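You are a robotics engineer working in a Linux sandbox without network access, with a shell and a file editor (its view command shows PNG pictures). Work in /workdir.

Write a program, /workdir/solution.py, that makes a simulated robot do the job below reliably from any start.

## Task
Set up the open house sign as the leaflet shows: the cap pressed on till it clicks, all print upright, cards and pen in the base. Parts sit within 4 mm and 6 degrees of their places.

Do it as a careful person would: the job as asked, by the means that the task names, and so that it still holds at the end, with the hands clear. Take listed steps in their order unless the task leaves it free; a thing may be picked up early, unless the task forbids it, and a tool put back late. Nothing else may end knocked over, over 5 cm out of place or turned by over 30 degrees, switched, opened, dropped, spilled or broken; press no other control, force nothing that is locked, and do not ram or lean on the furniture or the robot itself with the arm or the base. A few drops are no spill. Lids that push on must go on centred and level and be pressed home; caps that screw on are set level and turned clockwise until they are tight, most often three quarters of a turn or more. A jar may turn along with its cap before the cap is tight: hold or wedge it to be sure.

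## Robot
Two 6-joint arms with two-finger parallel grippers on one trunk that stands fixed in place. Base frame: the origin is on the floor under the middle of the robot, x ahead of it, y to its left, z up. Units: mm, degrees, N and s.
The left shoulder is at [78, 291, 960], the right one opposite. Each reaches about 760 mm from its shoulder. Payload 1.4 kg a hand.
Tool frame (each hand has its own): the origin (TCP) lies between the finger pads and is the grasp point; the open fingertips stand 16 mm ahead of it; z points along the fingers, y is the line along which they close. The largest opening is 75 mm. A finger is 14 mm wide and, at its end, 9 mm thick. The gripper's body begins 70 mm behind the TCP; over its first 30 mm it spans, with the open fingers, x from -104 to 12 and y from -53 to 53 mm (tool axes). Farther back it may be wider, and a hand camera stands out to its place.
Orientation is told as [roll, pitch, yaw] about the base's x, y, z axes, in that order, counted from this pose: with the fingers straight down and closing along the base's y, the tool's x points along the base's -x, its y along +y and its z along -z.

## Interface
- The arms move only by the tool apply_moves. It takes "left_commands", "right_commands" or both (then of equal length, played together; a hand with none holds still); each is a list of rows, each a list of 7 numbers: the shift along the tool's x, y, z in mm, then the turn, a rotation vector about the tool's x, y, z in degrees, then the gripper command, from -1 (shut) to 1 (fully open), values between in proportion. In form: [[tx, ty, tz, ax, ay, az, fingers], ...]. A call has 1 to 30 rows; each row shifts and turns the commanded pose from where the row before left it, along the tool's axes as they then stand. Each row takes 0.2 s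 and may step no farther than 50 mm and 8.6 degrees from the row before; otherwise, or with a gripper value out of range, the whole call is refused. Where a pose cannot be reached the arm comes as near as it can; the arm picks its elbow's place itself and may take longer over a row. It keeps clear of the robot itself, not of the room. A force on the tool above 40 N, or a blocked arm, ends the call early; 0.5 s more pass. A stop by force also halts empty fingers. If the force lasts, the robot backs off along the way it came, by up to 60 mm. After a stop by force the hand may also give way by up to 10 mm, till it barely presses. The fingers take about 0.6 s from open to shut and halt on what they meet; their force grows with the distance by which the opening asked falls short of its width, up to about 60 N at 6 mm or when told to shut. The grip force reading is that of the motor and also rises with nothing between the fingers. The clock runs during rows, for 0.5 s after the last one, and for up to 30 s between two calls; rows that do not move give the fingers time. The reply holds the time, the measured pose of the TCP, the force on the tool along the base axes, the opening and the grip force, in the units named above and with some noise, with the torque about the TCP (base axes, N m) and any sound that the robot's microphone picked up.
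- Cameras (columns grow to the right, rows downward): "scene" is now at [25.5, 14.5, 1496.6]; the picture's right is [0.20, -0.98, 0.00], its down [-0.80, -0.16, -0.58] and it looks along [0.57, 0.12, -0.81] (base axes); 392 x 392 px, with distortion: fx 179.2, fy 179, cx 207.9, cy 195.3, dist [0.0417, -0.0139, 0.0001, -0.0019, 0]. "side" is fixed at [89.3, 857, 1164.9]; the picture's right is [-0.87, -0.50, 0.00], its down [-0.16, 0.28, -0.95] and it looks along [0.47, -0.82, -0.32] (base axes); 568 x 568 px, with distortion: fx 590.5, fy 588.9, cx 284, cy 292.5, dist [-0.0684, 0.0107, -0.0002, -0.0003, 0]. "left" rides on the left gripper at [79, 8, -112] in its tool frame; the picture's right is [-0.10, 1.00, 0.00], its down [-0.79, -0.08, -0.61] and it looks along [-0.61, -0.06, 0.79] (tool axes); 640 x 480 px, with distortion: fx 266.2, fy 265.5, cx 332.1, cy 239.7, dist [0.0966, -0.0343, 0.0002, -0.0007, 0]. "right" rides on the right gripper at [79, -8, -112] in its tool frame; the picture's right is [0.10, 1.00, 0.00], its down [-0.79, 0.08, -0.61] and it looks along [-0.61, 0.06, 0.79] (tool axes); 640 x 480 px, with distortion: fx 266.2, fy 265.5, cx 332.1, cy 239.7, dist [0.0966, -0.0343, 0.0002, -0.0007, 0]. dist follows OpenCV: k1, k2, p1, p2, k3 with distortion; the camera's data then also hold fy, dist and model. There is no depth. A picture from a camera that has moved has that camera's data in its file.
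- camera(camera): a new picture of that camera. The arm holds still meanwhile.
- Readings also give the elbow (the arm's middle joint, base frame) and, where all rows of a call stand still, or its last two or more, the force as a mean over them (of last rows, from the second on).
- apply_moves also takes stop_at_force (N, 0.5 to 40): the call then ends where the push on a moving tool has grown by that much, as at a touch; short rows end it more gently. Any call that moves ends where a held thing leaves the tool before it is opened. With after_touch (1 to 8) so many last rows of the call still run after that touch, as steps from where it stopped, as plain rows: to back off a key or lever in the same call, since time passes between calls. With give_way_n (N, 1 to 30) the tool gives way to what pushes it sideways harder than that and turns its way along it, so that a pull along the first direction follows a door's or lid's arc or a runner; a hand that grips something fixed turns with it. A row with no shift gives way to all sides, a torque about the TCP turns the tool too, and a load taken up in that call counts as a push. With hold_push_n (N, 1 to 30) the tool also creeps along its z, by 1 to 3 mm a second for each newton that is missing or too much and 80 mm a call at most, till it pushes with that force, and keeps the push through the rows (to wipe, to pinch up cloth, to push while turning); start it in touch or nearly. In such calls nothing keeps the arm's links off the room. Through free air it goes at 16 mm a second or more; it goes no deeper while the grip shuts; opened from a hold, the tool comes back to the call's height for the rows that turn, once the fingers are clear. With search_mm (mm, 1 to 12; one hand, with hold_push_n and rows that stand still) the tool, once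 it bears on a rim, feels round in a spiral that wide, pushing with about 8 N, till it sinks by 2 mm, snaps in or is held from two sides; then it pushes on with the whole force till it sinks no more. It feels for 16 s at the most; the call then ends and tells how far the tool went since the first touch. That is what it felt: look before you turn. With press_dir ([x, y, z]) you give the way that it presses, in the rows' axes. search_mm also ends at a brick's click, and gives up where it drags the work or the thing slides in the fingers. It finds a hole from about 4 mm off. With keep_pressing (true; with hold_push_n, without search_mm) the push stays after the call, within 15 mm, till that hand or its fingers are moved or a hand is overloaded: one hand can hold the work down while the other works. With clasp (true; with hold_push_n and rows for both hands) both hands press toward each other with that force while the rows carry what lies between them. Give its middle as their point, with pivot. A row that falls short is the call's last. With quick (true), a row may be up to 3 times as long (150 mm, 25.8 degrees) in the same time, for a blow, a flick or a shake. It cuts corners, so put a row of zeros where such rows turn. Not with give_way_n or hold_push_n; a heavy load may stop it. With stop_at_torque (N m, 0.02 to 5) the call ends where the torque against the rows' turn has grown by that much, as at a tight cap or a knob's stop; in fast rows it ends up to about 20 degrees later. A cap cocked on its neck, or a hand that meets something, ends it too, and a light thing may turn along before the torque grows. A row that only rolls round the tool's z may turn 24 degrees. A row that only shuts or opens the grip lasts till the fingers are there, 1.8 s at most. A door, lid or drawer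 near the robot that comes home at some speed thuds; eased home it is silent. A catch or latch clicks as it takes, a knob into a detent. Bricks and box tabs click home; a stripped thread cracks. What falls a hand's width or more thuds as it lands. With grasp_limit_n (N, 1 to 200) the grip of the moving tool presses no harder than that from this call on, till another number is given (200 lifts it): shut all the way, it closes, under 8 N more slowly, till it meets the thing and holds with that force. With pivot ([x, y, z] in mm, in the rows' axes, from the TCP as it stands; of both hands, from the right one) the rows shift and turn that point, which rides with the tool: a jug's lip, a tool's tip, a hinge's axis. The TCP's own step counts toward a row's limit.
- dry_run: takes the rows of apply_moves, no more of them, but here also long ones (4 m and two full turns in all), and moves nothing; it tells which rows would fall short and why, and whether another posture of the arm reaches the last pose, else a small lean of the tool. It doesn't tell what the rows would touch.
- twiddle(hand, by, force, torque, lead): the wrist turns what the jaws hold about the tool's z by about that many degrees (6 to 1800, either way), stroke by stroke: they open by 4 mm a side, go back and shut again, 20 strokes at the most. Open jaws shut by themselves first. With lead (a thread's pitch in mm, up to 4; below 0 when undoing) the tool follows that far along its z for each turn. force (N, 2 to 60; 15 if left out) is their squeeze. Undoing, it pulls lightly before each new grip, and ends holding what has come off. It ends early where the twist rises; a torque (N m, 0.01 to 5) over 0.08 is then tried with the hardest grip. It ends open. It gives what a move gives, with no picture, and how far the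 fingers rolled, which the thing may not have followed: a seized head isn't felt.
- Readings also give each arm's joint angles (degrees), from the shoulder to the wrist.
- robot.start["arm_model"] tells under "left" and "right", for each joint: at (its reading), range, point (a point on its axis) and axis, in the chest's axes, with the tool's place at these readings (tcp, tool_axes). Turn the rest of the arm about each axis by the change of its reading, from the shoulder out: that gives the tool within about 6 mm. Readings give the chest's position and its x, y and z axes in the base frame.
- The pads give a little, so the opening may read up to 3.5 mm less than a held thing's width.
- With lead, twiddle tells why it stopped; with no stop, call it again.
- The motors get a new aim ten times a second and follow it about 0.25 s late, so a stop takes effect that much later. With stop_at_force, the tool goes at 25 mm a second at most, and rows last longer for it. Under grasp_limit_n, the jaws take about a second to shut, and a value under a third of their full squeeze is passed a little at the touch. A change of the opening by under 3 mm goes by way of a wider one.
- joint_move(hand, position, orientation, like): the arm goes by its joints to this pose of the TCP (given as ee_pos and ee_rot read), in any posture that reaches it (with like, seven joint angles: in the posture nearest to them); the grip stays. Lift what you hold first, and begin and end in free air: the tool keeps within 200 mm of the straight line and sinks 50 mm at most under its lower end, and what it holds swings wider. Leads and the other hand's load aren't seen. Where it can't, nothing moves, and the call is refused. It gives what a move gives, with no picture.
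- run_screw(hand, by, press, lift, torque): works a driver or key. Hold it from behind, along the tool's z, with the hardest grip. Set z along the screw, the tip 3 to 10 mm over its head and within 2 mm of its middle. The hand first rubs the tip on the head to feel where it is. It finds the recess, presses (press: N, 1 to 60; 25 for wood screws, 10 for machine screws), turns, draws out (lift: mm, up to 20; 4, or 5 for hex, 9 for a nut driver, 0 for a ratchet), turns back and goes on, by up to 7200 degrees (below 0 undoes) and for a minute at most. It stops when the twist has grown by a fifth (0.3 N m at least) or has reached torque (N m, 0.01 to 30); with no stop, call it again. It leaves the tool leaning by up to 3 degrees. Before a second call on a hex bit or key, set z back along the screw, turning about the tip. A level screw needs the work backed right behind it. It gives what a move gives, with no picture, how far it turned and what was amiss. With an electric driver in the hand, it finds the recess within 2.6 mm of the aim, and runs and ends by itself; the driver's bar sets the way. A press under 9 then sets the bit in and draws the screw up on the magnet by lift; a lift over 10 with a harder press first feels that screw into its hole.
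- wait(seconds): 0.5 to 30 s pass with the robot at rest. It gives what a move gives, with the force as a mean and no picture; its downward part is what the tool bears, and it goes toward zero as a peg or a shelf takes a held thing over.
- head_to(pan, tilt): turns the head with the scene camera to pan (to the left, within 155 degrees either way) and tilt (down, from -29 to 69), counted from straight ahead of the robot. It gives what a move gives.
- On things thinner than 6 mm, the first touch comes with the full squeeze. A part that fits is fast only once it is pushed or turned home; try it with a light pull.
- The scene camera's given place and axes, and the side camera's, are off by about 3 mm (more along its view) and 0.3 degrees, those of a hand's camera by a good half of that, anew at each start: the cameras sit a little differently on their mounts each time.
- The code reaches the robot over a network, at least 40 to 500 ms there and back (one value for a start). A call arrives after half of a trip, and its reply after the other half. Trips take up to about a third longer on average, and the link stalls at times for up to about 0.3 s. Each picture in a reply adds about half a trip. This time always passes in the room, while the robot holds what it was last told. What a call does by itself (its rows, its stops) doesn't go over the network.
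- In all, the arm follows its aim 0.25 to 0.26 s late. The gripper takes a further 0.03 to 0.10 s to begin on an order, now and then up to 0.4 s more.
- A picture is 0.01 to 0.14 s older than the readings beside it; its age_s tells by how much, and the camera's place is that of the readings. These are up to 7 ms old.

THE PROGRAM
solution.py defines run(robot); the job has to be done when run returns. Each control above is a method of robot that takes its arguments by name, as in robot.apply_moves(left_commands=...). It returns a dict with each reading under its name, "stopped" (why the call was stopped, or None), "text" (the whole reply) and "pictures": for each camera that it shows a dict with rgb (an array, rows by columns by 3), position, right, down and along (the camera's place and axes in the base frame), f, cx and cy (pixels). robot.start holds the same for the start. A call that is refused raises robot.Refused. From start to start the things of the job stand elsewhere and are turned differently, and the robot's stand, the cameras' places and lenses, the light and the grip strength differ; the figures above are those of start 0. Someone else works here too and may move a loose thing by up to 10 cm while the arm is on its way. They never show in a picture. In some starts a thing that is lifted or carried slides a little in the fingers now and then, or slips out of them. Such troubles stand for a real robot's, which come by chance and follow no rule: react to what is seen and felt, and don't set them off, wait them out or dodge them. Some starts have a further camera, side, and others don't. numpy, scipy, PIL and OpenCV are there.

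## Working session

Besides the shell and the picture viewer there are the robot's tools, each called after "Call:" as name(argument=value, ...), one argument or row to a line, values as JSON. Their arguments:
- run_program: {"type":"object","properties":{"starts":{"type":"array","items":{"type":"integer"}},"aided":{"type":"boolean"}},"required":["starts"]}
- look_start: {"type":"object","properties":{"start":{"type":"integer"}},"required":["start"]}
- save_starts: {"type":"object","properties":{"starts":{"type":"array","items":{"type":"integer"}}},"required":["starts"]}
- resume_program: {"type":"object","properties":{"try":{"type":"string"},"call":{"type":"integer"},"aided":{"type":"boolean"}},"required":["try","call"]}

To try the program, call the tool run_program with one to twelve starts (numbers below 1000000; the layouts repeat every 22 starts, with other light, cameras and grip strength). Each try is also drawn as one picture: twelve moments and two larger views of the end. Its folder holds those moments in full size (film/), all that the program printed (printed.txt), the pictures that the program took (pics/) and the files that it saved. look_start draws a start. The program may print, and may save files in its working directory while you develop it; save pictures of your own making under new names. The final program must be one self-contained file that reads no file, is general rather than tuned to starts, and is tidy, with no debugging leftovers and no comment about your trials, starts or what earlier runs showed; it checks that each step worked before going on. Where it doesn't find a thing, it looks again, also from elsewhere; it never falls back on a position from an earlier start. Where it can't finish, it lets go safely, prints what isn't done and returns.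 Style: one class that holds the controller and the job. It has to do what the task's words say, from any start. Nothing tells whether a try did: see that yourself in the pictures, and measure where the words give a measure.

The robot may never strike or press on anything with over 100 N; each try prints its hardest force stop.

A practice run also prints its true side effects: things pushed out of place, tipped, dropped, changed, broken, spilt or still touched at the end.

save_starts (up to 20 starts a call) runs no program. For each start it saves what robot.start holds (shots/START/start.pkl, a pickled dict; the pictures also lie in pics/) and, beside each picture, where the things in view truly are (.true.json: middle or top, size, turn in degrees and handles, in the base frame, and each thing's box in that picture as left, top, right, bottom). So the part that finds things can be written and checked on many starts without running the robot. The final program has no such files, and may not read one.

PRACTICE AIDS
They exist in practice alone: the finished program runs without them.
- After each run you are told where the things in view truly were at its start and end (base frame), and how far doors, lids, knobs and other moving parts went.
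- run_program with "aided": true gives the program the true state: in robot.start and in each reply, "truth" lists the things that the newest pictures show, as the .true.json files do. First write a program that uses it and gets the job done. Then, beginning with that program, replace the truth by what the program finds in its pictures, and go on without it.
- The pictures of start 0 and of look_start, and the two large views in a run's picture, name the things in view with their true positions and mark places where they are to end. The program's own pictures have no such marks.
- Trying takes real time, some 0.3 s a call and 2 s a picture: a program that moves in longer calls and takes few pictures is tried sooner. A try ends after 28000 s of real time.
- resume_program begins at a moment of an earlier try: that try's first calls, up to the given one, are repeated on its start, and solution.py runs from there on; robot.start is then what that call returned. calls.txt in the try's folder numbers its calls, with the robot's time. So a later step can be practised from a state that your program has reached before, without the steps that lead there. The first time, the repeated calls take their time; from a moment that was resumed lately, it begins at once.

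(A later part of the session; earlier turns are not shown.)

```bash
cd /workdir; cat src/e_class.py
```

```text
class Setback(Exception):
    """A step did not work out."""


class SignSetter:
    def __init__(self, robot):
        self.robot = robot
        self.rng = np.random.default_rng(1)
        self.q, self.aim, self.width = {}, {}, {}
        self.opening = dict.fromkeys(HANDS, OPEN)
        self.trail = {hand: np.array([[0, -.2, -.2, 0, 0, 0]] * 2) for hand in HANDS}
        self.pose, self.held_by = {}, {}
        self.table_colours, self.cameras = {}, {}
        self.sign, self.clicked = ['base'], False
        self.area = self.at_hand = self.grasp = None
        self.mishaps = collections.Counter()
        self.keep_out, self.clutter = np.vstack([SURROUNDINGS, UNSEEN]), []
        self.start_filter()
        self.read(robot.start)
        for hand in HANDS:
            self.register(hand, robot.start['pictures'][hand])

    # ------------------------------------------------------------ the estimate

    def start_filter(self):
        """The state holds the errors of each arm and camera, and a small twist for each thing."""
        bend = np.radians([[0] * 6, [.03, .05, .05, .3, .15, .15], [.12, 0, 0, .03, .17, .12]])
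        bend_spread = np.radians([[2] * 6, [.02, .03, .03, .15, .12, .1], [.05] * 6])
        self.wobble = spread(.4, .1)
        priors = {('scene', 'lens'): (0, spread((3, 3, 5), .35))}
        for hand in HANDS:
            priors.update({(hand, 'joints'): (bend.ravel(), bend_spread.ravel()), (hand, 'stand'): (0, spread(9, .8)),
                           (hand, 'tool'): (0, spread(1, .4)), (hand, 'wobble'): (0, self.wobble),
                           (hand, 'lens'): (0, spread((1.2, 1.2, 2), .2))})
        priors.update({name: (0, np.zeros(6)) for name in SHAPES})
        ends = np.cumsum([len(sigma) for _, sigma in priors.values()])
        self.slot = {key: slice(end - len(priors[key][1]), end) for key, end in zip(priors, ends)}
        self.state = np.concatenate([mean + 0 * sigma for mean, sigma in priors.values()])
        self.covariance = np.diag(np.concatenate([sigma ** 2 for _, sigma in priors.values()]))

    def error(self, *key):
        return self.state[self.slot[key]]

    def mounts(self, hand):
        """The errors before and after the arm's joints, as poses."""
        return (shift(SHOULDER[hand]) @ motion(self.error(hand, 'stand')) @ shift(-SHOULDER[hand]),
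                motion(self.error(hand, 'tool') + self.error(hand, 'wobble')))

    def loads(self, hand, q, lag):
        """What bends the joints beyond their readings: a constant, the torque and the play."""
        tool, points, axes = chain(hand, q)
        weight = gravity_torque(points, axes, tool)
        play = -np.clip(lag / (FRICTION[0] + FRICTION[1] * abs(weight)), -1, 1)
        return np.stack(np.broadcast_arrays(1, weight - STIFFNESS * np.radians(lag), play), -2)

    def bend(self, hand, q, lag):
        return np.degrees((self.loads(hand, q, lag) * self.error(hand, 'joints').reshape(3, 6)).sum(-2))

    def lag(self, hand):
        return self.aim[hand] - self.q[hand]

    def true_chain(self, hand, q=None):
        """Like chain, for where the arm truly is at these readings or at the present ones."""
        q = self.q[hand] if q is None else q
        stand, mount = self.mounts(hand)
        tool, points, axes = chain(hand, q + self.bend(hand, self.q[hand], self.lag(hand)))
        return stand @ tool @ mount, carry(stand, points), axes @ stand[:3, :3].T

    def tool(self, hand):
        return self.true_chain(hand)[0]

    def joints_for(self, hand, tools, exact=False):
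        """Readings that put the tool truly at these poses, and the room left to the joints' limits."""
        stand, mount = self.mounts(hand)
        bent, stretch = solve_joints(hand, inverse(stand) @ tools @ inverse(mount))
        q = bent - self.bend(hand, self.q[hand], self.lag(hand))
        if exact:
            q = bent - self.bend(hand, q, self.lag(hand))
        return q, np.minimum(np.minimum(q - LIMITS[:, 0], LIMITS[:, 1] - q).min(-1), stretch / 2)

    def where(self, name):
        return self.tool(self.held_by[name]) @ self.pose[name] if name in self.held_by else self.pose[name]

    def things(self, *but):
        return {name: self.where(name) for name in self.pose if name not in but}

    def load_of(self, hand):
        return next((name for name, holder in self.held_by.items() if holder == hand), None)

    def sensitivity(self, hand, key, pose):
        """The twist, in the base frame, per state of the thing at pose that rides on this hand, if any."""
        rates = np.zeros((6, len(self.state)))
        rates[:, self.slot[key]] = adjoint(pose)
        if hand in HANDS:
            tool, points, axes = self.true_chain(hand)
            screws = np.vstack([np.cross(points, axes).T, axes.T])
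            rates[:, self.slot[hand, 'joints']] = np.hstack([screws * load for load in
                                                             self.loads(hand, self.q[hand], self.lag(hand))])
            rates[:, self.slot[hand, 'stand']] = adjoint(shift(SHOULDER[hand]))
            rates[:, self.slot[hand, 'tool']] = rates[:, self.slot[hand, 'wobble']] = adjoint(tool)
        return rates

    def loosen(self, names, about, sigma):
        """These things may have moved as one, by so much in the axes of the pose about."""
        root = np.zeros((len(self.state), 6))
        for name in names:
            root[self.slot[name]] = adjoint(inverse(self.where(name)) @ about) * sigma
        self.covariance += root @ root.T

    def middle(self, name):
        return shift(carry(self.where(name), SHAPES[name].centre))

    def put(self, name, pose, sigma, hand=None):
        """Starts afresh on a thing: on the table, or at this pose in a hand."""
        self.pose[name] = pose
        self.held_by.pop(name, None)
        if hand:
            self.held_by[name] = hand
        self.covariance[self.slot[name]] = self.covariance[:, self.slot[name]] = 0
        self.loosen([name], self.tool(hand) @ shift(8 * Z) if hand else self.middle(name), sigma)

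    def relabel(self, name, symmetry):
        """Takes another of a symmetric part's frames for its own."""
        slot, change = self.slot[name], adjoint(inverse(symmetry))
        self.pose[name] = self.pose[name] @ symmetry
        self.covariance[slot] = change @ self.covariance[slot]
        self.covariance[:, slot] = self.covariance[:, slot] @ change.T

    def doubt(self, name, other, point):
        """The covariance of the twist, about the point, between two things."""
        own, theirs = [self.sensitivity(self.held_by.get(each), each, self.where(each)) for each in (name, other)]
        rates = adjoint(shift(-point)) @ (own - theirs)
        return rates @ self.covariance @ rates.T

    def vagueness(self, name, covariance):
        """How great this doubt of a part is, beside what its join tolerates."""
        weights = np.kron(np.eye(2), self.where('base')[:3, :3].T) / JOINS.get(name, JOINS['post']).tolerance[:, None]
        return np.sqrt(np.trace(weights @ covariance @ weights.T))

    def read(self, reply):
        """Takes in the readings; the tool's pose refines the rounded joint angles."""
        self.reply = reply
        self.clicked |= any(sound in str(reply.get('heard')) for sound in ('snap', 'click'))
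        for hand in HANDS:
            q = np.delete(reply[hand + '_joint angles'], 2)
            tool = chain(hand, q)[0]
            told = Rotation.from_euler('xyz', reply[hand + '_ee_rot'], degrees=True).as_matrix() @ FINGERS_DOWN
            miss = np.r_[reply[hand + '_ee_pos'] - tool[:3, 3], Rotation.from_matrix(told @ tool[:3, :3].T).as_rotvec()]
            noise = spread(.06, .03)
            rates = np.radians(jacobian(hand, q, tool[:3, 3])) / noise[:, None]
            q = q + np.linalg.solve(rates.T @ rates + np.eye(6) / .03 ** 2, rates.T @ (miss / noise))
            self.adopt(hand, q, self.aim.get(hand, q), reply[hand + '_gripper_width'])

    def adopt(self, hand, q, aim, width):
        """Takes these for the arm's readings; the farther it has moved, the less is known of its wobble."""
        kept, slot = np.exp(-np.linalg.norm(q - self.q.get(hand, q)) / 30), self.slot[hand, 'wobble']
        self.state[slot] *= kept
        self.covariance[slot] *= kept
        self.covariance[:, slot] *= kept
        self.covariance[slot, slot] += np.diag(self.wobble ** 2) * (1 - kept ** 2)
        self.q[hand], self.aim[hand], self.width[hand] = q, aim, width

    def readings(self):
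        return [(hand, self.q[hand], self.aim[hand], self.width[hand]) for hand in HANDS]

    def replay(self, pictures):
        """Goes through the pictures with the readings as they were for each."""
        now = self.readings()
        for picture in pictures + [None]:
            for reading in picture['readings'] if picture else now:
                self.adopt(*reading)
            if picture:
                yield picture

    # ------------------------------------------------------------ seeing

    def register(self, camera, picture):
        """Notes where the picture's camera sits, and the arms' readings."""
        told = frame(np.array(picture['position']), picture['along'], picture['right'])
        mount = inverse(chain(camera, self.q[camera])[0]) @ told if camera in HANDS else told
        self.cameras[camera] = dict(picture, camera=camera, mount=mount, readings=self.readings())
        return self.cameras[camera]

    def snap(self, camera):
        return develop(self.register(camera, self.robot.camera(camera=camera)['pictures'][camera]))

    def lens(self, picture):
        camera = picture['camera']
        mount = picture['mount'] @ motion(self.error(camera, 'lens'))
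        return self.tool(camera) @ mount if camera in HANDS else mount

    def blinds(self, *but, **tools):
        """All the solids that can hide something, with the tools where they are or are said to be."""
        hands = [placed(hand_solids(self.width[hand]), tools.get(hand, self.tool(hand))) for hand in HANDS]
        return np.vstack(hands + [placed(SHAPES[name].solids, pose) for name, pose in self.things(*but).items()])

    def seen_rates(self, picture, name):
        """The twist of a thing, in its own frame and as the picture's camera sees it, per state."""
        camera, pose = picture['camera'], self.where(name)
        return adjoint(inverse(pose)) @ (self.sensitivity(self.held_by.get(name), name, pose)
                                         - self.sensitivity(camera, (camera, 'lens'), self.lens(picture)))

    def correct(self, rates, information, evidence):
        cross = self.covariance @ rates.T
        gain = cross @ np.linalg.inv(np.eye(6) + information @ rates @ cross)
        self.state += gain @ evidence
        self.covariance -= gain @ information @ cross.T
        self.covariance = (self.covariance + self.covariance.T) / 2
        for each in self.pose:
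            self.pose[each] = self.pose[each] @ motion(self.state[self.slot[each]])
            self.state[self.slot[each]] = 0

    def track(self, picture, name, closely=False):
        """Fits one thing and corrects the estimate by it. Returns the fit's quality, 0 if it is out of view.

        It is sought within the estimate's doubt, then a little beyond and, if closely, as if it had slid or been pushed.
        """
        lens, pose, rates = self.lens(picture), self.where(name), self.seen_rates(picture, name)
        blinds, before, trials = self.blinds(name), self.covariance.copy(), []
        for level, slack in enumerate((spread(.01, .01), spread(2, 1.2), spread(0, 0))[:2 + closely]):
            self.loosen([name], self.middle(name), slack)
            if level == 2:
                self.may_have_moved(name, 2.5)
            fit = align(picture, lens, SHAPES[name], pose, rates @ self.covariance @ rates.T, blinds, self.rng)
            if fit is None:
                break
            trials.append((fit.quality - .07 * level, fit, self.covariance.copy()))
            if trials[-1][0] > (.8 if closely else GOOD_FIT):
                break
        merit, fit, covariance = max(trials, key=lambda trial: trial[0], default=(0, None, None))
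        self.covariance = covariance if merit > GOOD_FIT else before
        if merit > GOOD_FIT:
            self.correct(rates, fit.information, fit.evidence)
        return merit

    def look(self, camera, *last):
        """Takes a picture and tracks the parts in it, those named last and closely. Returns it, with each fit's quality."""
        picture = self.snap(camera)
        names = [name for name in GRASPS if name in self.pose and name not in last] + list(last)
        picture['quality'] = {name: self.track(picture, name, name in last) for name in names}
        return picture

    def sees(self, camera, *names):
        """Looks, and tells whether the last thing named is where it is thought to be."""
        return self.look(camera, *names)['quality'][names[-1]] > GOOD_FIT

    def prepare(self, pictures, *but):
        """Notes for each picture its camera's pose, its colours and what the known things hide in it."""
        for picture in self.replay(pictures):
            lens = picture['lens'] = self.lens(picture)
            rows, columns = picture['rgb'].shape[:2]
            grid = np.stack(np.meshgrid(np.arange(2, columns, 4), np.arange(2, rows, 4)), -1)
            lines = sight_lines(picture, lens, grid)
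            floor = lens[:3, 3] + lines * ((TABLE - 8 - lens[2, 3]) / np.minimum(lines[:, 2:], -.05))
            picture['solids'] = self.blinds(*but)
            for key, solids in (('hands', self.blinds(*self.pose)), ('known', picture['solids'])):
                known = hidden(lens[:3, 3], floor, solids)
                picture[key] = cv2.resize(np.uint8(known).reshape(grid.shape[:2]), (columns, rows)) > 0
            if 'maps' not in picture:
                bare = (abs(floor[:, 0] - 440) < 150) & (abs(floor[:, 1] - 130) < 330) & ~known
                bare &= picture['rgb'][2::4, 2::4].max(2).ravel() < 250
                colours = self.table_colours.setdefault(picture['camera'], [])
                colours += list(picture['colour'][2::4, 2::4].reshape(-1, 3)[bare][::5])
                picture['maps'] = colour_maps(picture, np.median(colours or picture['colour'].reshape(-1, 3), 0))

    @staticmethod
    def stand_under(name, pose, rest):
        """The stand that a part in this rest sits in, if any, with its pose."""
        return {STANDS[name][0]: pose @ STANDS[name][1]} if name in STANDS and rest is AS_LAID_OUT[name] else {}

    def search(self, name, pictures, rests):
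        """The best match in the prepared pictures for a thing that lies in one of the rests, and the best elsewhere."""
        model = SHAPES[name]
        candidates = [c for rest in rests for c in likely_poses(
            pictures, model, rest, FACING.get(name, 180) if rest is AS_LAID_OUT[name] else 180, self.rng)]
        candidates = sorted(candidates, key=lambda c: -c.score)[:6]
< truncated lines 277-288 >
...c.pose[None])[0])
            c.score *= merits.sum() / (counts.sum() + 12)
        self.note_find(name, candidates)
        candidates.sort(key=lambda c: -c.score)
        reach = np.linalg.norm(np.ptp(model.corners, axis=0)) / 2
        elsewhere = [c for c in candidates if apart(c.pose, candidates[0].pose, model.centre)[0] > reach]
        return candidates[0], (elsewhere + [Record(score=0, pose=candidates[0].pose)])[0]

    def calibrate(self, camera, pictures):
        """Finds the base in this camera's pictures alone and ties the camera to it. Returns whether it did."""
        self.prepare(pictures, 'base')
        matches = sorted(((self.search('base', [picture], [UPRIGHT])[0], picture) for picture in pictures),
                         key=lambda match: -match[0].score)
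        self.note_track(camera, [m[0].score for m in matches])
        if not matches or matches[0][0].score < FOUND / 2:
            return False
        match, picture = matches[0]
        if 'base' not in self.pose:
            self.put('base', level('base', match.pose, shift(TABLE * Z)), spread((40, 40, .2), (.05, .05, 5)))
        for picture in self.replay([picture]):
            seen = inverse(self.pose['base']) @ self.lens(picture) @ inverse(picture['lens']) @ match.pose
            if seen[0, 0] < .95 or np.linalg.norm(seen[:3, 3]) > 90:
                return False
            information = np.diag(spread(4, 2) ** -2)
            self.correct(self.seen_rates(picture, 'base'), information, information @ twist_of(seen))
        self.note_track('b', [self.track(picture, 'base') for picture in self.replay([picture for _, picture in matches])])
        return True

    def accept(self, name, match, pictures):
        """Starts to track a thing that was found."""
        pose = level(name, match.pose, shift(TABLE * Z) @ match.rest)
        stand = self.stand_under(name, pose, match.rest)
        steady = match.rest is AS_LAID_OUT[name] and not stand and name != 'leaflet'
        self.put(name, pose, spread(.3, .2) if steady else spread((1, 1, .8), (1.5, 1.5, 1)))
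        for key in stand:
            self.put(key, stand[key], 0)
        self.loosen([name, *stand], self.middle(name), spread((4, 4, 0), (0, 0, 2)))
        self.note_track(name, [self.track(picture, name) for picture in self.replay(pictures)])
        if name in DARK_MARKS and not stand:
            self.prepare(pictures, name)
            if not print_upright(pictures, SHAPES[name], self.pose[name], DARK_MARKS[name]):
                self.relabel(name, shift(2 * SHAPES[name].centre) @ turn(Y, 180))

    def note_track(self, name, qualities):
        pass

    def note_find(self, name, candidates):
        pass

    # ------------------------------------------------------------ moving

    def take_over(self):
        """Makes the commanded poses known by commanding the present ones."""
        for hand in HANDS:
            q = self.aim[hand] = self.q[hand]
            tool = chain(hand, q)[0]
            rot = Rotation.from_matrix(tool[:3, :3] @ FINGERS_DOWN).as_euler('xyz', degrees=True)
            with contextlib.suppress(self.robot.Refused):
                self.read(self.robot.joint_move(hand=hand, position=tool[:3, 3].tolist(), orientation=rot.tolist(),
                                                like=np.insert(q, 2, 0).tolist()))

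    def send(self, hand, aims):
        """Commands these joint angles, one row each or more where a step is too long."""
        steps = [self.aim[hand]]
        for aim in np.clip(aims, LIMITS[:, 0] + .3, LIMITS[:, 1] - .3):
            mm, degrees = apart(chain(hand, steps[-1])[0], chain(hand, aim)[0])
            steps += list(np.linspace(steps[-1], aim, int(max(mm / 42, degrees / 7.2)) + 2)[1:])
        tools = chain(hand, np.array(steps))[0]
        rows = [(twist_of(step) / spread(1, 1)).tolist() + [2 * self.opening[hand] / OPEN - 1]
                for step in inverse(tools[:-1]) @ tools[1:]]
        for first in range(0, len(rows), 30):
            self.aim[hand] = steps[min(first + 30, len(rows))]
            self.read(self.robot.apply_moves(**{hand + '_commands': rows[first:first + 30]}))
            if self.reply['stopped'] or 'short' in self.reply['text']:
                reason = self.reply['stopped'] or 'the arm fell short'
                self.take_over()
                raise Setback(reason)

    def weight_aim(self, hand, q):
        """The degrees of aim that bear the weight of what the hand holds."""
        name = self.load_of(hand)
        if name is None:
            return 0 * q
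        tool, points, axes = chain(hand, q)
        lever = carry(tool @ self.pose[name], SHAPES[name].centre)[..., None, :] - points
        return np.degrees((np.cross(lever, Z) * axes).sum(-1) * WEIGHT[name] / 1000 / STIFFNESS)

    def band(self, hand, q):
        """How far the joints lag behind their aim as they slide backwards, and forwards."""
        tool, points, axes = chain(hand, q)
        width = FRICTION[0] + FRICTION[1] * abs(gravity_torque(points, axes, tool))
        return self.trail[hand] + self.weight_aim(hand, q) + (-width, width)

    def drive(self, hand, path, learn=True, extra=0):
        """Leads the joints along the path, aiming ahead by their friction."""
        start = anchor = self.q[hand]
        low, high = self.band(hand, start)
        side, aims = np.clip((self.lag(hand) - low) / (high - low), 0, 1), []
        for q in path:
            moving = abs(q - anchor) > .1
            side, anchor = np.where(moving, q > anchor, side), np.where(moving, q, anchor)
            low, high = self.band(hand, q)
            aims.append(q + low + side * (high - low) + extra)
        self.send(hand, aims + aims[-1:] * 2)
        if learn:
            surprise = np.clip(path[-1] - self.q[hand], -.8, .8) * (np.ptp(np.vstack([start, path]), axis=0) > 1)
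            self.trail[hand] += surprise * (.04 + .08 * np.array([1 - side, side]))

    def glide(self, hand, goal):
        """Goes straight in joint space, starting and ending gently."""
        start = self.q[hand]
        mm, degrees = apart(chain(hand, start)[0], chain(hand, goal)[0])
        pace = {None: 1., 'base': .45}.get(self.load_of(hand), .7)
        rows = int(max(mm / 28, degrees / 5, abs(goal - start).max() / 5) / pace) + 2
        share = np.interp(np.arange(1, rows + 1) / rows, (0, .2, .8, 1), (0, .12, .88, 1))
        self.drive(hand, start + (goal - start) * share[:, None])

    def line(self, hand, goal, step=8.):
        """Joint angles along the straight way of the tool to the goal."""
        start = self.tool(hand)
        way = twist_of(inverse(start) @ goal)
        rows = int(max(np.linalg.norm(way[:3]) / step, np.degrees(np.linalg.norm(way[3:])) / 2.5)) + 1
        path, room = self.joints_for(hand, np.array([start @ motion(way * (i + 1) / rows) for i in range(rows)]), True)
        if room.min() < -.5:
            raise Setback('the way is out of reach')
        return path

    def slide(self, hand, goal, step=8., **options):
        self.drive(hand, self.line(hand, goal, step), **options)

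    def miss(self, hand, goal, point, tolerance):
        """The twist about a point of the tool's frame that leads to the goal, and the weights to judge it by.

        The tolerance is a pose for its axes and the twist that counts as one along each of them.
        """
        tool, (about, sigma) = self.tool(hand), tolerance
        weights = np.kron(np.eye(2), about[:3, :3].T) / sigma[:, None]
        return weights @ np.r_[carry(goal, point) - carry(tool, point), twist_of(goal @ inverse(tool))[3:]], weights

    def nudge(self, hand, goal, point, tolerance, away):
        """One stroke towards the goal, by only those joints that promise the least error in spite of their jerks.

        A joint whose step is too short to free it first draws back, in the direction away.
        """
        q, (miss, weights) = self.q[hand], self.miss(hand, goal, point, tolerance)
        rates = np.radians(jacobian(hand, q + self.bend(hand, q, self.lag(hand)), carry(self.tool(hand), point)))
        subsets = np.array(list(itertools.product((0, 1), repeat=6)))[1:]
        partial = weights @ rates * subsets[:, None, :]
        steps = np.linalg.solve(np.swapaxes(partial, 1, 2) @ partial + .01 * np.eye(6), (miss @ partial)[..., None])[..., 0]
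        best = (((miss - np.einsum('sij,sj->si', partial, steps)) ** 2).sum(1) + ((partial * JERK) ** 2).sum((1, 2))).argmin()
        step, band = steps[best], self.band(hand, q)
        stuck = np.maximum(np.where(step > 0, self.lag(hand) - band[1], band[0] - self.lag(hand)), 0)
        short = (subsets[best] > 0) & (abs(step) < .4 + stuck)
        back = q + short * (step + .8 * np.where(away @ rates[:3] < 0, -1, 1))
        self.drive(hand, [back] * 2 * int(short.any()) + list(np.linspace(back, q + step, 4)[1:]), learn=False)

    def settle(self, hand, goal, point, tolerance, away):
        """Nudges the tool till it is within the tolerance, which widens as the strokes go by."""
        for leeway in np.linspace(.9, 1.9, 12):
            if np.linalg.norm(self.miss(hand, goal, point, tolerance)[0]) < leeway:
                return
            self.nudge(hand, goal, point, tolerance, away)
        if np.linalg.norm(self.miss(hand, goal, point, tolerance)[0]) > 4.5:
            self.take_over()
            raise Setback('the hand does not get there')

    def grip(self, hand, opening):
        self.opening[hand] = opening
        self.send(hand, [self.aim[hand]] * 3)

    # ------------------------------------------------------------ keeping clear

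    def gap(self, centres, radii, things):
        """The least distance of each set of balls from the table, the room and these things; clutter may be brushed."""
        nearest = np.minimum(centres[..., 2] - TABLE, box_distance(centres, self.keep_out))
        for name, pose in things.items():
            nearest = np.minimum(nearest, box_distance(carry(inverse(pose), centres), SHAPES[name].boxes))
        return np.minimum(nearest - radii, np.maximum(box_distance(centres, self.clutter) - radii, 3)).min(-1)

    def body(self, hand, q):
        """Centres and radii of the balls of hand, arm and load, and the wider radii that the other arm keeps clear of."""
        tool, points, _ = self.true_chain(hand, q)
        load = self.load_of(hand)
        groups = [placed_balls(tool, max(self.opening[hand], self.width[hand])), arm_balls(points)]
        if load:
            groups.append((carry(tool @ self.pose[load], SHAPES[load].points), np.zeros(len(SHAPES[load].points))))
        centres, radii = zip(*groups)
        return np.concatenate(centres, -2), np.concatenate(radii), np.concatenate(radii) * 1.55

    def between_arms(self, hand, q, others=None):
        """The least distance of this arm, at joint angles q, from the other, where it is or at each of others."""
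        (own, _, own_radii), nearest = self.body(hand, q), np.inf
        for other_q in [self.q[OTHER[hand]]] if others is None else others:
            theirs, _, their_radii = self.body(OTHER[hand], other_q)
            squares = (own ** 2).sum(-1)[..., None] + (theirs ** 2).sum(-1) - 2 * own @ theirs.T
            nearest = np.minimum(nearest, (np.sqrt(squares.clip(0)) - own_radii[:, None] - their_radii).min((-1, -2)))
        return nearest

    def clearance(self, hand, q, others=None):
        """The least distance of the arm and its load, at joint angles q, from everything else."""
        centres, radii, _ = self.body(hand, q)
        return np.minimum(self.gap(centres, radii, self.things(self.load_of(hand))), self.between_arms(hand, q, others))

    def inland(self, hand, q):
        """How far the hand's load, at joint angles q, is from the border of the usable table."""
        load = self.load_of(hand)
        centre = carry(self.true_chain(hand, q)[0] @ self.pose[load], SHAPES[load].centre)[..., :2]
        return np.minimum(centre - self.area[0], self.area[1] - centre).min(-1)

    def route(self, hand, goal, over_table=False):
        """Joint angles to pass on a free way to the goal, or None. If asked, the load stays over the table."""
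        start = self.q[hand]
        ends = self.clearance(hand, np.array([start, goal]))
        if ends[1] < -3:
            return None

        def free(a, b):
            q = np.linspace(a, b, int(abs(b - a) @ SWEEP / 2) + 3)
            if over_table and self.inland(hand, q).min() < min(*self.inland(hand, np.array([start, goal])), 50) - 15:
                return False
            near = [min(end, 25) - 2 + (.5 + max(-end, 0) / 4) * abs(q - at) @ SWEEP
                    for end, at in zip(ends, (start, goal))]
            return (self.clearance(hand, q) > np.minimum(np.minimum(*near), 22)).all()

        if free(start, goal):
            return [goal]
        ways = [[start]], [[goal]]
        for side, scatter in zip(itertools.cycle((0, 1)), (18, 18, 8, 8, 35, 35) * 2):
            stems = self.rng.integers(0, len(ways[side]), 300)
            tips, far = np.array([way[-1] for way in ways[side]])[stems], ways[1 - side][0][0]
            vias = tips + (far - tips) * self.rng.uniform(-.2, 1, (300, 1)) ** 3
            vias += self.rng.normal(size=(300, 6)) * scatter * (.7, 1, 1, 1.5, 1, .5)
            vias = np.clip(vias, LIMITS[:, 0] + (4, 4, 30, 4, 4, 4), LIMITS[:, 1] - 4)
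            length = np.linalg.norm(vias - tips, axis=1) + np.linalg.norm(vias - far, axis=1)
            length += np.linalg.norm(tips - ways[side][0][0], axis=1) + 1000 * (self.clearance(hand, vias) < 25)
            if over_table:
                length += 1000 * (self.inland(hand, vias) < 35)
            for i in np.argsort(length)[:25]:
                if length[i] < 1000 and free(tips[i], vias[i]):
                    ways[side].append(ways[side][stems[i]] + [vias[i]])
                    for other in sorted(ways[1 - side], key=lambda way: len(way) + abs(way[-1] - vias[i]) @ SWEEP / 40)[:3]:
                        if free(vias[i], other[-1]):
                            return (ways[side][-1] + other[::-1])[::1 - 2 * side][1:]
        return None

    def travel(self, hand, goal):
        """Goes to these joint angles by a free way; the other hand makes room if it has to."""
        loaded = hand in self.held_by.values()
        way = self.route(hand, goal, loaded)
        if not self.load_of(OTHER[hand]) and (way is None or self.between_arms(hand, goal) < 70) and self.park(OTHER[hand]):
            way = self.route(hand, goal, loaded)
        way = way or self.route(hand, goal)
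        if way is None:
            raise Setback('no free way')
        for q in way:
            self.glide(hand, q)

    def park(self, hand):
        """Takes the hand aside. Returns whether it moved."""
        way = None if abs(self.q[hand] - PARKED).max() < 5 else self.route(hand, PARKED)
        for q in way or []:
            self.glide(hand, q)
        return way is not None
```

```bash
cd /workdir; cat src/f_plan.py src/h_run.py
```

```text
    # ------------------------------------------------------------ planning

    def effort(self, hand, tools, openings, things):
        """What each series of tool poses costs; infinitely much if one is out of reach or touches something."""
        q, room = self.joints_for(hand, tools)
        room, cost = room.min(-1), np.full(tools.shape[:-3], np.inf)
        reached = np.flatnonzero(room > 3)
        for some in np.array_split(reached, len(reached) // 500 + 1) if len(reached) else []:
            some = np.unravel_index(some, cost.shape)
            centres, radii = arm_balls(chain(hand, q[some])[1])
            width = np.broadcast_to(openings, cost.shape)[some][:, None]
            gap = np.minimum(self.gap(*placed_balls(tools[some], width), things), self.gap(centres, radii + 8, things)).min(-1)
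            swing = np.sin(np.radians(q[some][..., 4])).min(-1)
            cost[some] = np.where(gap > 1, 10 / room[some] + 4 / gap.clip(1) + .5 / swing, np.inf)
        return cost

    def handling(self, name, hand, poses, grips, way_out, things, among=True):
        """The cost of each grasp for a part at each pose that leaves or arrives along way_out."""
        grasps = GRASPS[name]
        among = np.broadcast_to(among, len(grips))
        tools = poses[:, None] @ grips[among]
        series = np.stack([tools, tools @ shift(-40 * Z), shift(way_out) @ tools], -3)
        cost = np.full((len(poses), len(grips)), np.inf)
        cost[:, among] = self.effort(hand, series, grasps.opening[among], things)
        return cost

    def grips(self, name):
        """The part's grasps as poses of the tool; the one in use is given as it truly is."""
        grips = GRASPS[name].grip.copy()
        if name in self.held_by:
            grips[self.grasp] = inverse(self.pose[name])
        return grips

    def picking(self, name, things):
        """For each hand, the cost of picking the part up with each grasp."""
        grasps, others = GRASPS[name], {key: pose for key, pose in things.items() if key != name}
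        return {hand: grasps.cost + self.handling(name, hand, things[name][None], grasps.reach, 45 * Z, others)[0]
                for hand in HANDS}

    def joining(self, name, things):
        """For each hand, the cost of putting the part in its place, by symmetric turn and grasp."""
        join, others = JOINS[name], {key: pose for key, pose in things.items() if key != name}
        way_out = things[join.on][:3, :3] @ join.out * (join.depth + 20)
        return {hand: self.handling(name, hand, things[join.on] @ join.let_go @ join.turns, self.grips(name), way_out, others)
                for hand in HANDS}

    def mark_area(self):
        """The part of the table that is known to be usable: where the job's own things lie."""
        corners = np.vstack([carry(pose, SHAPES[name].corners) for name, pose in self.things('leaflet').items()])[:, :2]
        self.area = corners.min(0), corners.max(0)

    def free_places(self, name, rests, count, things, turns=(0, 360)):
        """Random poses on the table, among the job's parts, that keep clear of all things."""
        spots = self.rng.uniform(*self.area, (40 * count, 2))
        poses = shift(np.c_[spots, np.full(len(spots), TABLE)]) @ turn(Z, self.rng.uniform(*turns, len(spots)))
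        poses = poses @ np.array(rests)[self.rng.integers(0, len(rests), len(spots))]
        points = carry(poses, SHAPES[name].points)
        free = ((points[..., :2] > self.area[0]) & (points[..., :2] < self.area[1])).all((1, 2))
        for other, pose in things.items():
            if other != name:
                free[free] = box_distance(carry(inverse(pose), points[free]), SHAPES[other].boxes).min(1) > 20
        return poses[free][:count]

    def both_hold(self, name):
        """For each two grasps of a part, what it costs for both hands to hold it so at once."""
        grasps = GRASPS[name]
        centres, radii = placed_balls(self.grips(name), grasps.opening)
        gaps = np.array([(np.linalg.norm(own[:, None] - centres[:, None], axis=-1) - radii[:, None] - radii).min((1, 2))
                         for own in centres])
        return np.where(gaps > 5, 8 / gaps.clip(5), np.inf)

    def first_move(self, name, starts, ends):
        """The cheapest way from a start to an end, each a cost by hand and grasp.

        Returns the hand and grasp to start with and how that hand passes the part on: None if it goes
        straight to the end, else the pose of the part and the other hand's grasp, or None for the table.
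        """
        grasps, grips, things = GRASPS[name], self.grips(name), self.things(name)
        worth, moves = dict(ends), {hand: [None] * len(grasps.grip) for hand in HANDS}
        for passes in range(4):
            hand = min(HANDS, key=lambda h: (starts[h] + worth[h]).min())
            grasp = (starts[hand] + worth[hand]).argmin()
            if np.isfinite(starts[hand][grasp] + worth[hand][grasp]):
                return hand, grasp, moves[hand][grasp]
            if passes == 0:
                air = shift(self.rng.uniform((330, -170, 890), (560, 170, 1080), (500, 3)))
                air[:, :3, :3] = Rotation.random(len(air), random_state=self.rng).as_matrix()
                if name == 'panel':
                    air[:, :3, :3] = turn(Z, self.rng.uniform(0, 360, len(air)))[:, :3, :3]
                air = air @ shift(-SHAPES[name].centre)
                air = air[self.gap(carry(air, SHAPES[name].points), 0, things) > 40]
                table = self.free_places(name, RESTS[name][:1], 150 * (name in ('base', 'post', 'arm', 'cap')), things)
                both = self.both_hold(name)
            known = {h: np.isfinite(worth[h]) for h in HANDS}
            wanted = {h: np.isfinite(starts[h]) if passes == 0 else ~known[h] for h in HANDS}
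            taking = {h: self.handling(name, h, air, grips, 0 * Z, things, known[h]) + worth[h] for h in HANDS}
            lifting = np.hstack([self.handling(name, h, table, grips, 45 * Z, things, known[h]) + worth[h]
                                 for h in HANDS]).min(1)
            for h in HANDS:
                giving = self.handling(name, h, air, grips, 0 * Z, things, wanted[h])
                laying = self.handling(name, h, table, grips, 45 * Z, things, wanted[h]) + lifting[:, None]
                worth[h] = worth[h].copy()
                for g in np.flatnonzero(wanted[h] & ~known[h]):
                    total = giving[:, g, None] + taking[OTHER[h]] + both[g] + grasps.cost
                    at, other = np.unravel_index(total.argmin(), total.shape)
                    worth[h][g], moves[h][g] = total[at, other], (air[at], other)
                    if len(table) and laying[:, g].min() < worth[h][g]:
                        worth[h][g], moves[h][g] = laying[:, g].min(), (table[laying[:, g].argmin()], None)
        raise Setback('no way to bring it to its place')

    def outlook(self, base, bound=np.inf):
        """What the whole job would cost with the base at this pose."""
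        things, total = dict(self.things(), base=base), 0
        for name, join in JOINS.items():
            picks, joins = self.picking(name, things), self.joining(name, things)
            direct = min((picks[hand] + joins[hand].min(0)).min() for hand in HANDS)
            passed_on = min(min(cost.min() for cost in picks.values()), 20) + min(cost.min() for cost in joins.values()) + 8
            self.note_outlook(name, direct, passed_on)
            total += min(direct, passed_on)
            if total > bound:
                return np.inf
            things[name] = things[join.on] @ join.seat
        return total

    def better_place(self):
        """A place for the base that makes the job easier by more than the trouble of moving it, or None."""
        best, bound = None, np.inf if self.held_by else self.outlook(self.pose['base']) - 8
        for place in self.free_places('base', [UPRIGHT], 150, self.things(), (-165, -15)):
            cost = self.outlook(place, bound)
            if cost < bound:
                best, bound = place, cost
        return best

    def note_outlook(self, *a):
        pass

    # ------------------------------------------------------------ finding things

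    def survey(self):
        """Pictures of the whole table from above, by each free hand in turn."""
        pictures = []
        for hand, spots in (('left', ((360, 180), (560, 180), (560, 450), (360, 480))),
                            ('right', ((360, -170), (560, -130), (540, 110), (370, 110)))):
            if not self.load_of(hand):
                self.park(OTHER[hand])
                for x, y in spots:
                    if self.overlook(hand, np.array([x, y, TABLE]), -X * (x - 120) / 2):
                        pictures.append(self.look(hand))
        return pictures

    def look_over(self, point, hands):
        """A picture of the table round a point, from a new side, by the first of the hands that gets there."""
        for hand in hands:
            if not self.load_of(hand):
                if np.linalg.norm(self.tool(OTHER[hand])[:2, 3] - point[:2]) < 280:
                    self.park(OTHER[hand])
                slant = unit(SHOULDER[hand] * (1, 1, 0) - point * (1, 1, 0)) * 150
                if self.overlook(hand, np.r_[point[:2], TABLE], carry(turn(Z, self.rng.uniform(-60, 60)), slant)):
                    return [self.look(hand)]
        return []

    def find(self, name, pictures, rests):
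        """Searches for a thing, and adds pictures from elsewhere till one match stands out."""
        for attempt in range(7):
            if pictures:
                self.prepare(pictures, name, *STANDS.get(name, ())[:1])
                match, rival = self.search(name, pictures, rests)
                if match.score > max(FOUND * (1.4 - .2 * min(attempt, 3)), 1.4 * rival.score):
                    return self.accept(name, match, pictures)
            if not pictures or attempt == 3:
                pictures += self.survey()
            else:
                point = carry((match, rival)[attempt % 4 == 1].pose, SHAPES[name].centre)
                pictures += self.look_over(point, HANDS[::1 if (point[1] > 0) == (attempt % 4 != 2) else -1])
        raise Setback('the %s is not to be found' % name)

    def find_everything(self):
        """Ties the cameras together by the base, then finds the other things."""
        self.pose.clear()
        self.start_filter()
        self.read(self.robot.head_to(pan=12, tilt=52))
        pictures = self.survey()
        for hand in HANDS:
            for _ in range(4):
                if self.calibrate(hand, [picture for picture in pictures if picture['camera'] == hand]):
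                    break
                pictures += self.look_over(self.pose['base'][:3, 3] if self.pose else np.array([480., 140, 0]), [hand])
            else:
                raise Setback('the base is not to be found')
        for hand in HANDS:
            self.park(hand)
        pictures.append(self.look('scene'))
        for name in list(AS_LAID_OUT)[1:]:
            self.find(name, pictures, RESTS.get(name, [AS_LAID_OUT[name]])[:1])
        self.prepare(pictures)
        self.mark_area()
        self.keep_out = SURROUNDINGS
        self.clutter = [(low, high) for low, high in clutter_boxes(pictures) if ((low + high)[:2] / 2 > self.area[0]).all()]

    def forget(self, name):
        """Gives up what is known of a thing and of those that it bears."""
        for each in list(self.pose):
            if each == name or each in self.sign and name in lineage(each):
                self.pose.pop(each)
                self.held_by.pop(each, None)
        self.sign = [each for each in self.sign if each in self.pose or each == 'base']

    def find_again(self, name, pictures):
        """Searches for a part that is gone; the sign goes along with its base."""
        borne = {each: inverse(self.pose[name]) @ self.pose[each] for each in self.sign[1:]} if name == 'base' else {}
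        self.forget(name)
        self.find(name, pictures, RESTS[name])
        for each, pose in borne.items():
            self.put(each, self.pose[name] @ pose, spread(2, 1))
            self.sign.append(each)

    def shows(self, name):
        """Goes to look at a part from near by. Returns whether it is where it is thought to be."""
        point = carry(self.where(name), SHAPES[name].centre)
        for hand in sorted(HANDS, key=lambda hand: np.linalg.norm(self.tool(hand)[:3, 3] - point)) * 2:
            self.may_have_moved(name, .5)
            if not self.load_of(hand):
                self.watch(hand, name, 'base' if name != 'base' else 'leaflet', point, None)
            if self.sees(hand, name):
                return True
        return False

    def take_stock(self):
        """After a setback: sees what the hands still hold, and finds whatever is no longer where it was."""
        for name, hand in list(self.held_by.items()):
            if not self.grips_it(hand, name, self.grasp):
                self.forget(name)
        for hand in HANDS:
            if not self.load_of(hand):
                self.withdraw(hand)
        mishaps = self.mishaps[self.at_hand]
        for name in list(self.held_by):
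            if mishaps % 3 == 0 or not self.shows(name):
                self.set_aside(name)
        if mishaps % 2 and all(name in self.pose for name in GRASPS) and self.shows('base') and self.shows(self.at_hand):
            return
        pictures = self.survey()
        for name in GRASPS:
            best = max([picture['quality'].get(name, 0) for picture in pictures] + [0])
            if name not in self.pose or best <= GOOD_FIT and (best or name == self.at_hand) and not self.shows(name):
                self.find_again(name, pictures)

    # ------------------------------------------------------------ the job

    def withdraw(self, hand):
        """Opens the hand a little and draws it back, if it is close to something."""
        self.grip(hand, min(self.width[hand] + 12, OPEN))
        tools = np.array([self.tool(hand), self.tool(hand) @ shift(-35 * Z), shift(35 * Z) @ self.tool(hand)])
        q, room = self.joints_for(hand, tools)
        gaps = np.where(room > 0, self.clearance(hand, q), -np.inf)
        if gaps[0] < 15 and gaps.argmax():
            self.slide(hand, tools[gaps.argmax()], 5)

    def set_aside(self, name):
        """Lays a held part on a free spot of the table: in one of its rests, or else as it is held."""
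        hand, things = self.held_by[name], self.things(name)
        as_held = lying(name, shift(-self.where(name)[:3, 3]) @ self.where(name))
        for rests in (RESTS[name][name in STANDS:], [as_held]):
            places = self.free_places(name, rests, 300, things)
            cost = self.handling(name, hand, places, self.grips(name), 45 * Z, things,
                                 np.arange(len(self.grips(name))) == self.grasp)[:, self.grasp]
            if np.isfinite(cost).any():
                return self.lay(name, places[cost.argmin()])

    def work(self):
        """Does what is still to do."""
        if self.area is None:
            self.find_everything()
        if self.sign == ['base'] and self.held_by.keys() <= {'base'}:
            self.at_hand, place = 'base', self.better_place()
            if place is not None:
                self.bring('base', place)
        for name in JOINS:
            if name not in self.sign:
                self.at_hand = name
                self.bring(name)
        for name in JOINS:
            self.at_hand = name
            self.check(name)
        self.at_hand = None

    def run(self):
        self.take_over()
        for attempt in range(16):
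            try:
                if attempt and self.area is not None:
                    self.take_stock()
                self.work()
                break
            except (Setback, self.robot.Refused) as setback:
                print('Setback with the %s: %s.' % (self.at_hand, setback))
                self.note_setback(setback)
                self.mishaps[self.at_hand] += 1
        self.finish()

    def note_setback(self, setback):
        pass

    def finish(self):
        """Lets go of everything, takes the hands aside and tells what is not done."""
        for hand in HANDS:
            with contextlib.suppress(Setback, self.robot.Refused):
                if self.load_of(hand):
                    self.set_aside(self.load_of(hand))
                self.withdraw(hand)
                self.park(hand)
        missing = [name for name in JOINS if name not in self.sign or name == self.at_hand]
        print('Not in place: %s.' % ', '.join(missing) if missing else 'The sign is set up.')


def run(robot):
    SignSetter(robot).run()
```

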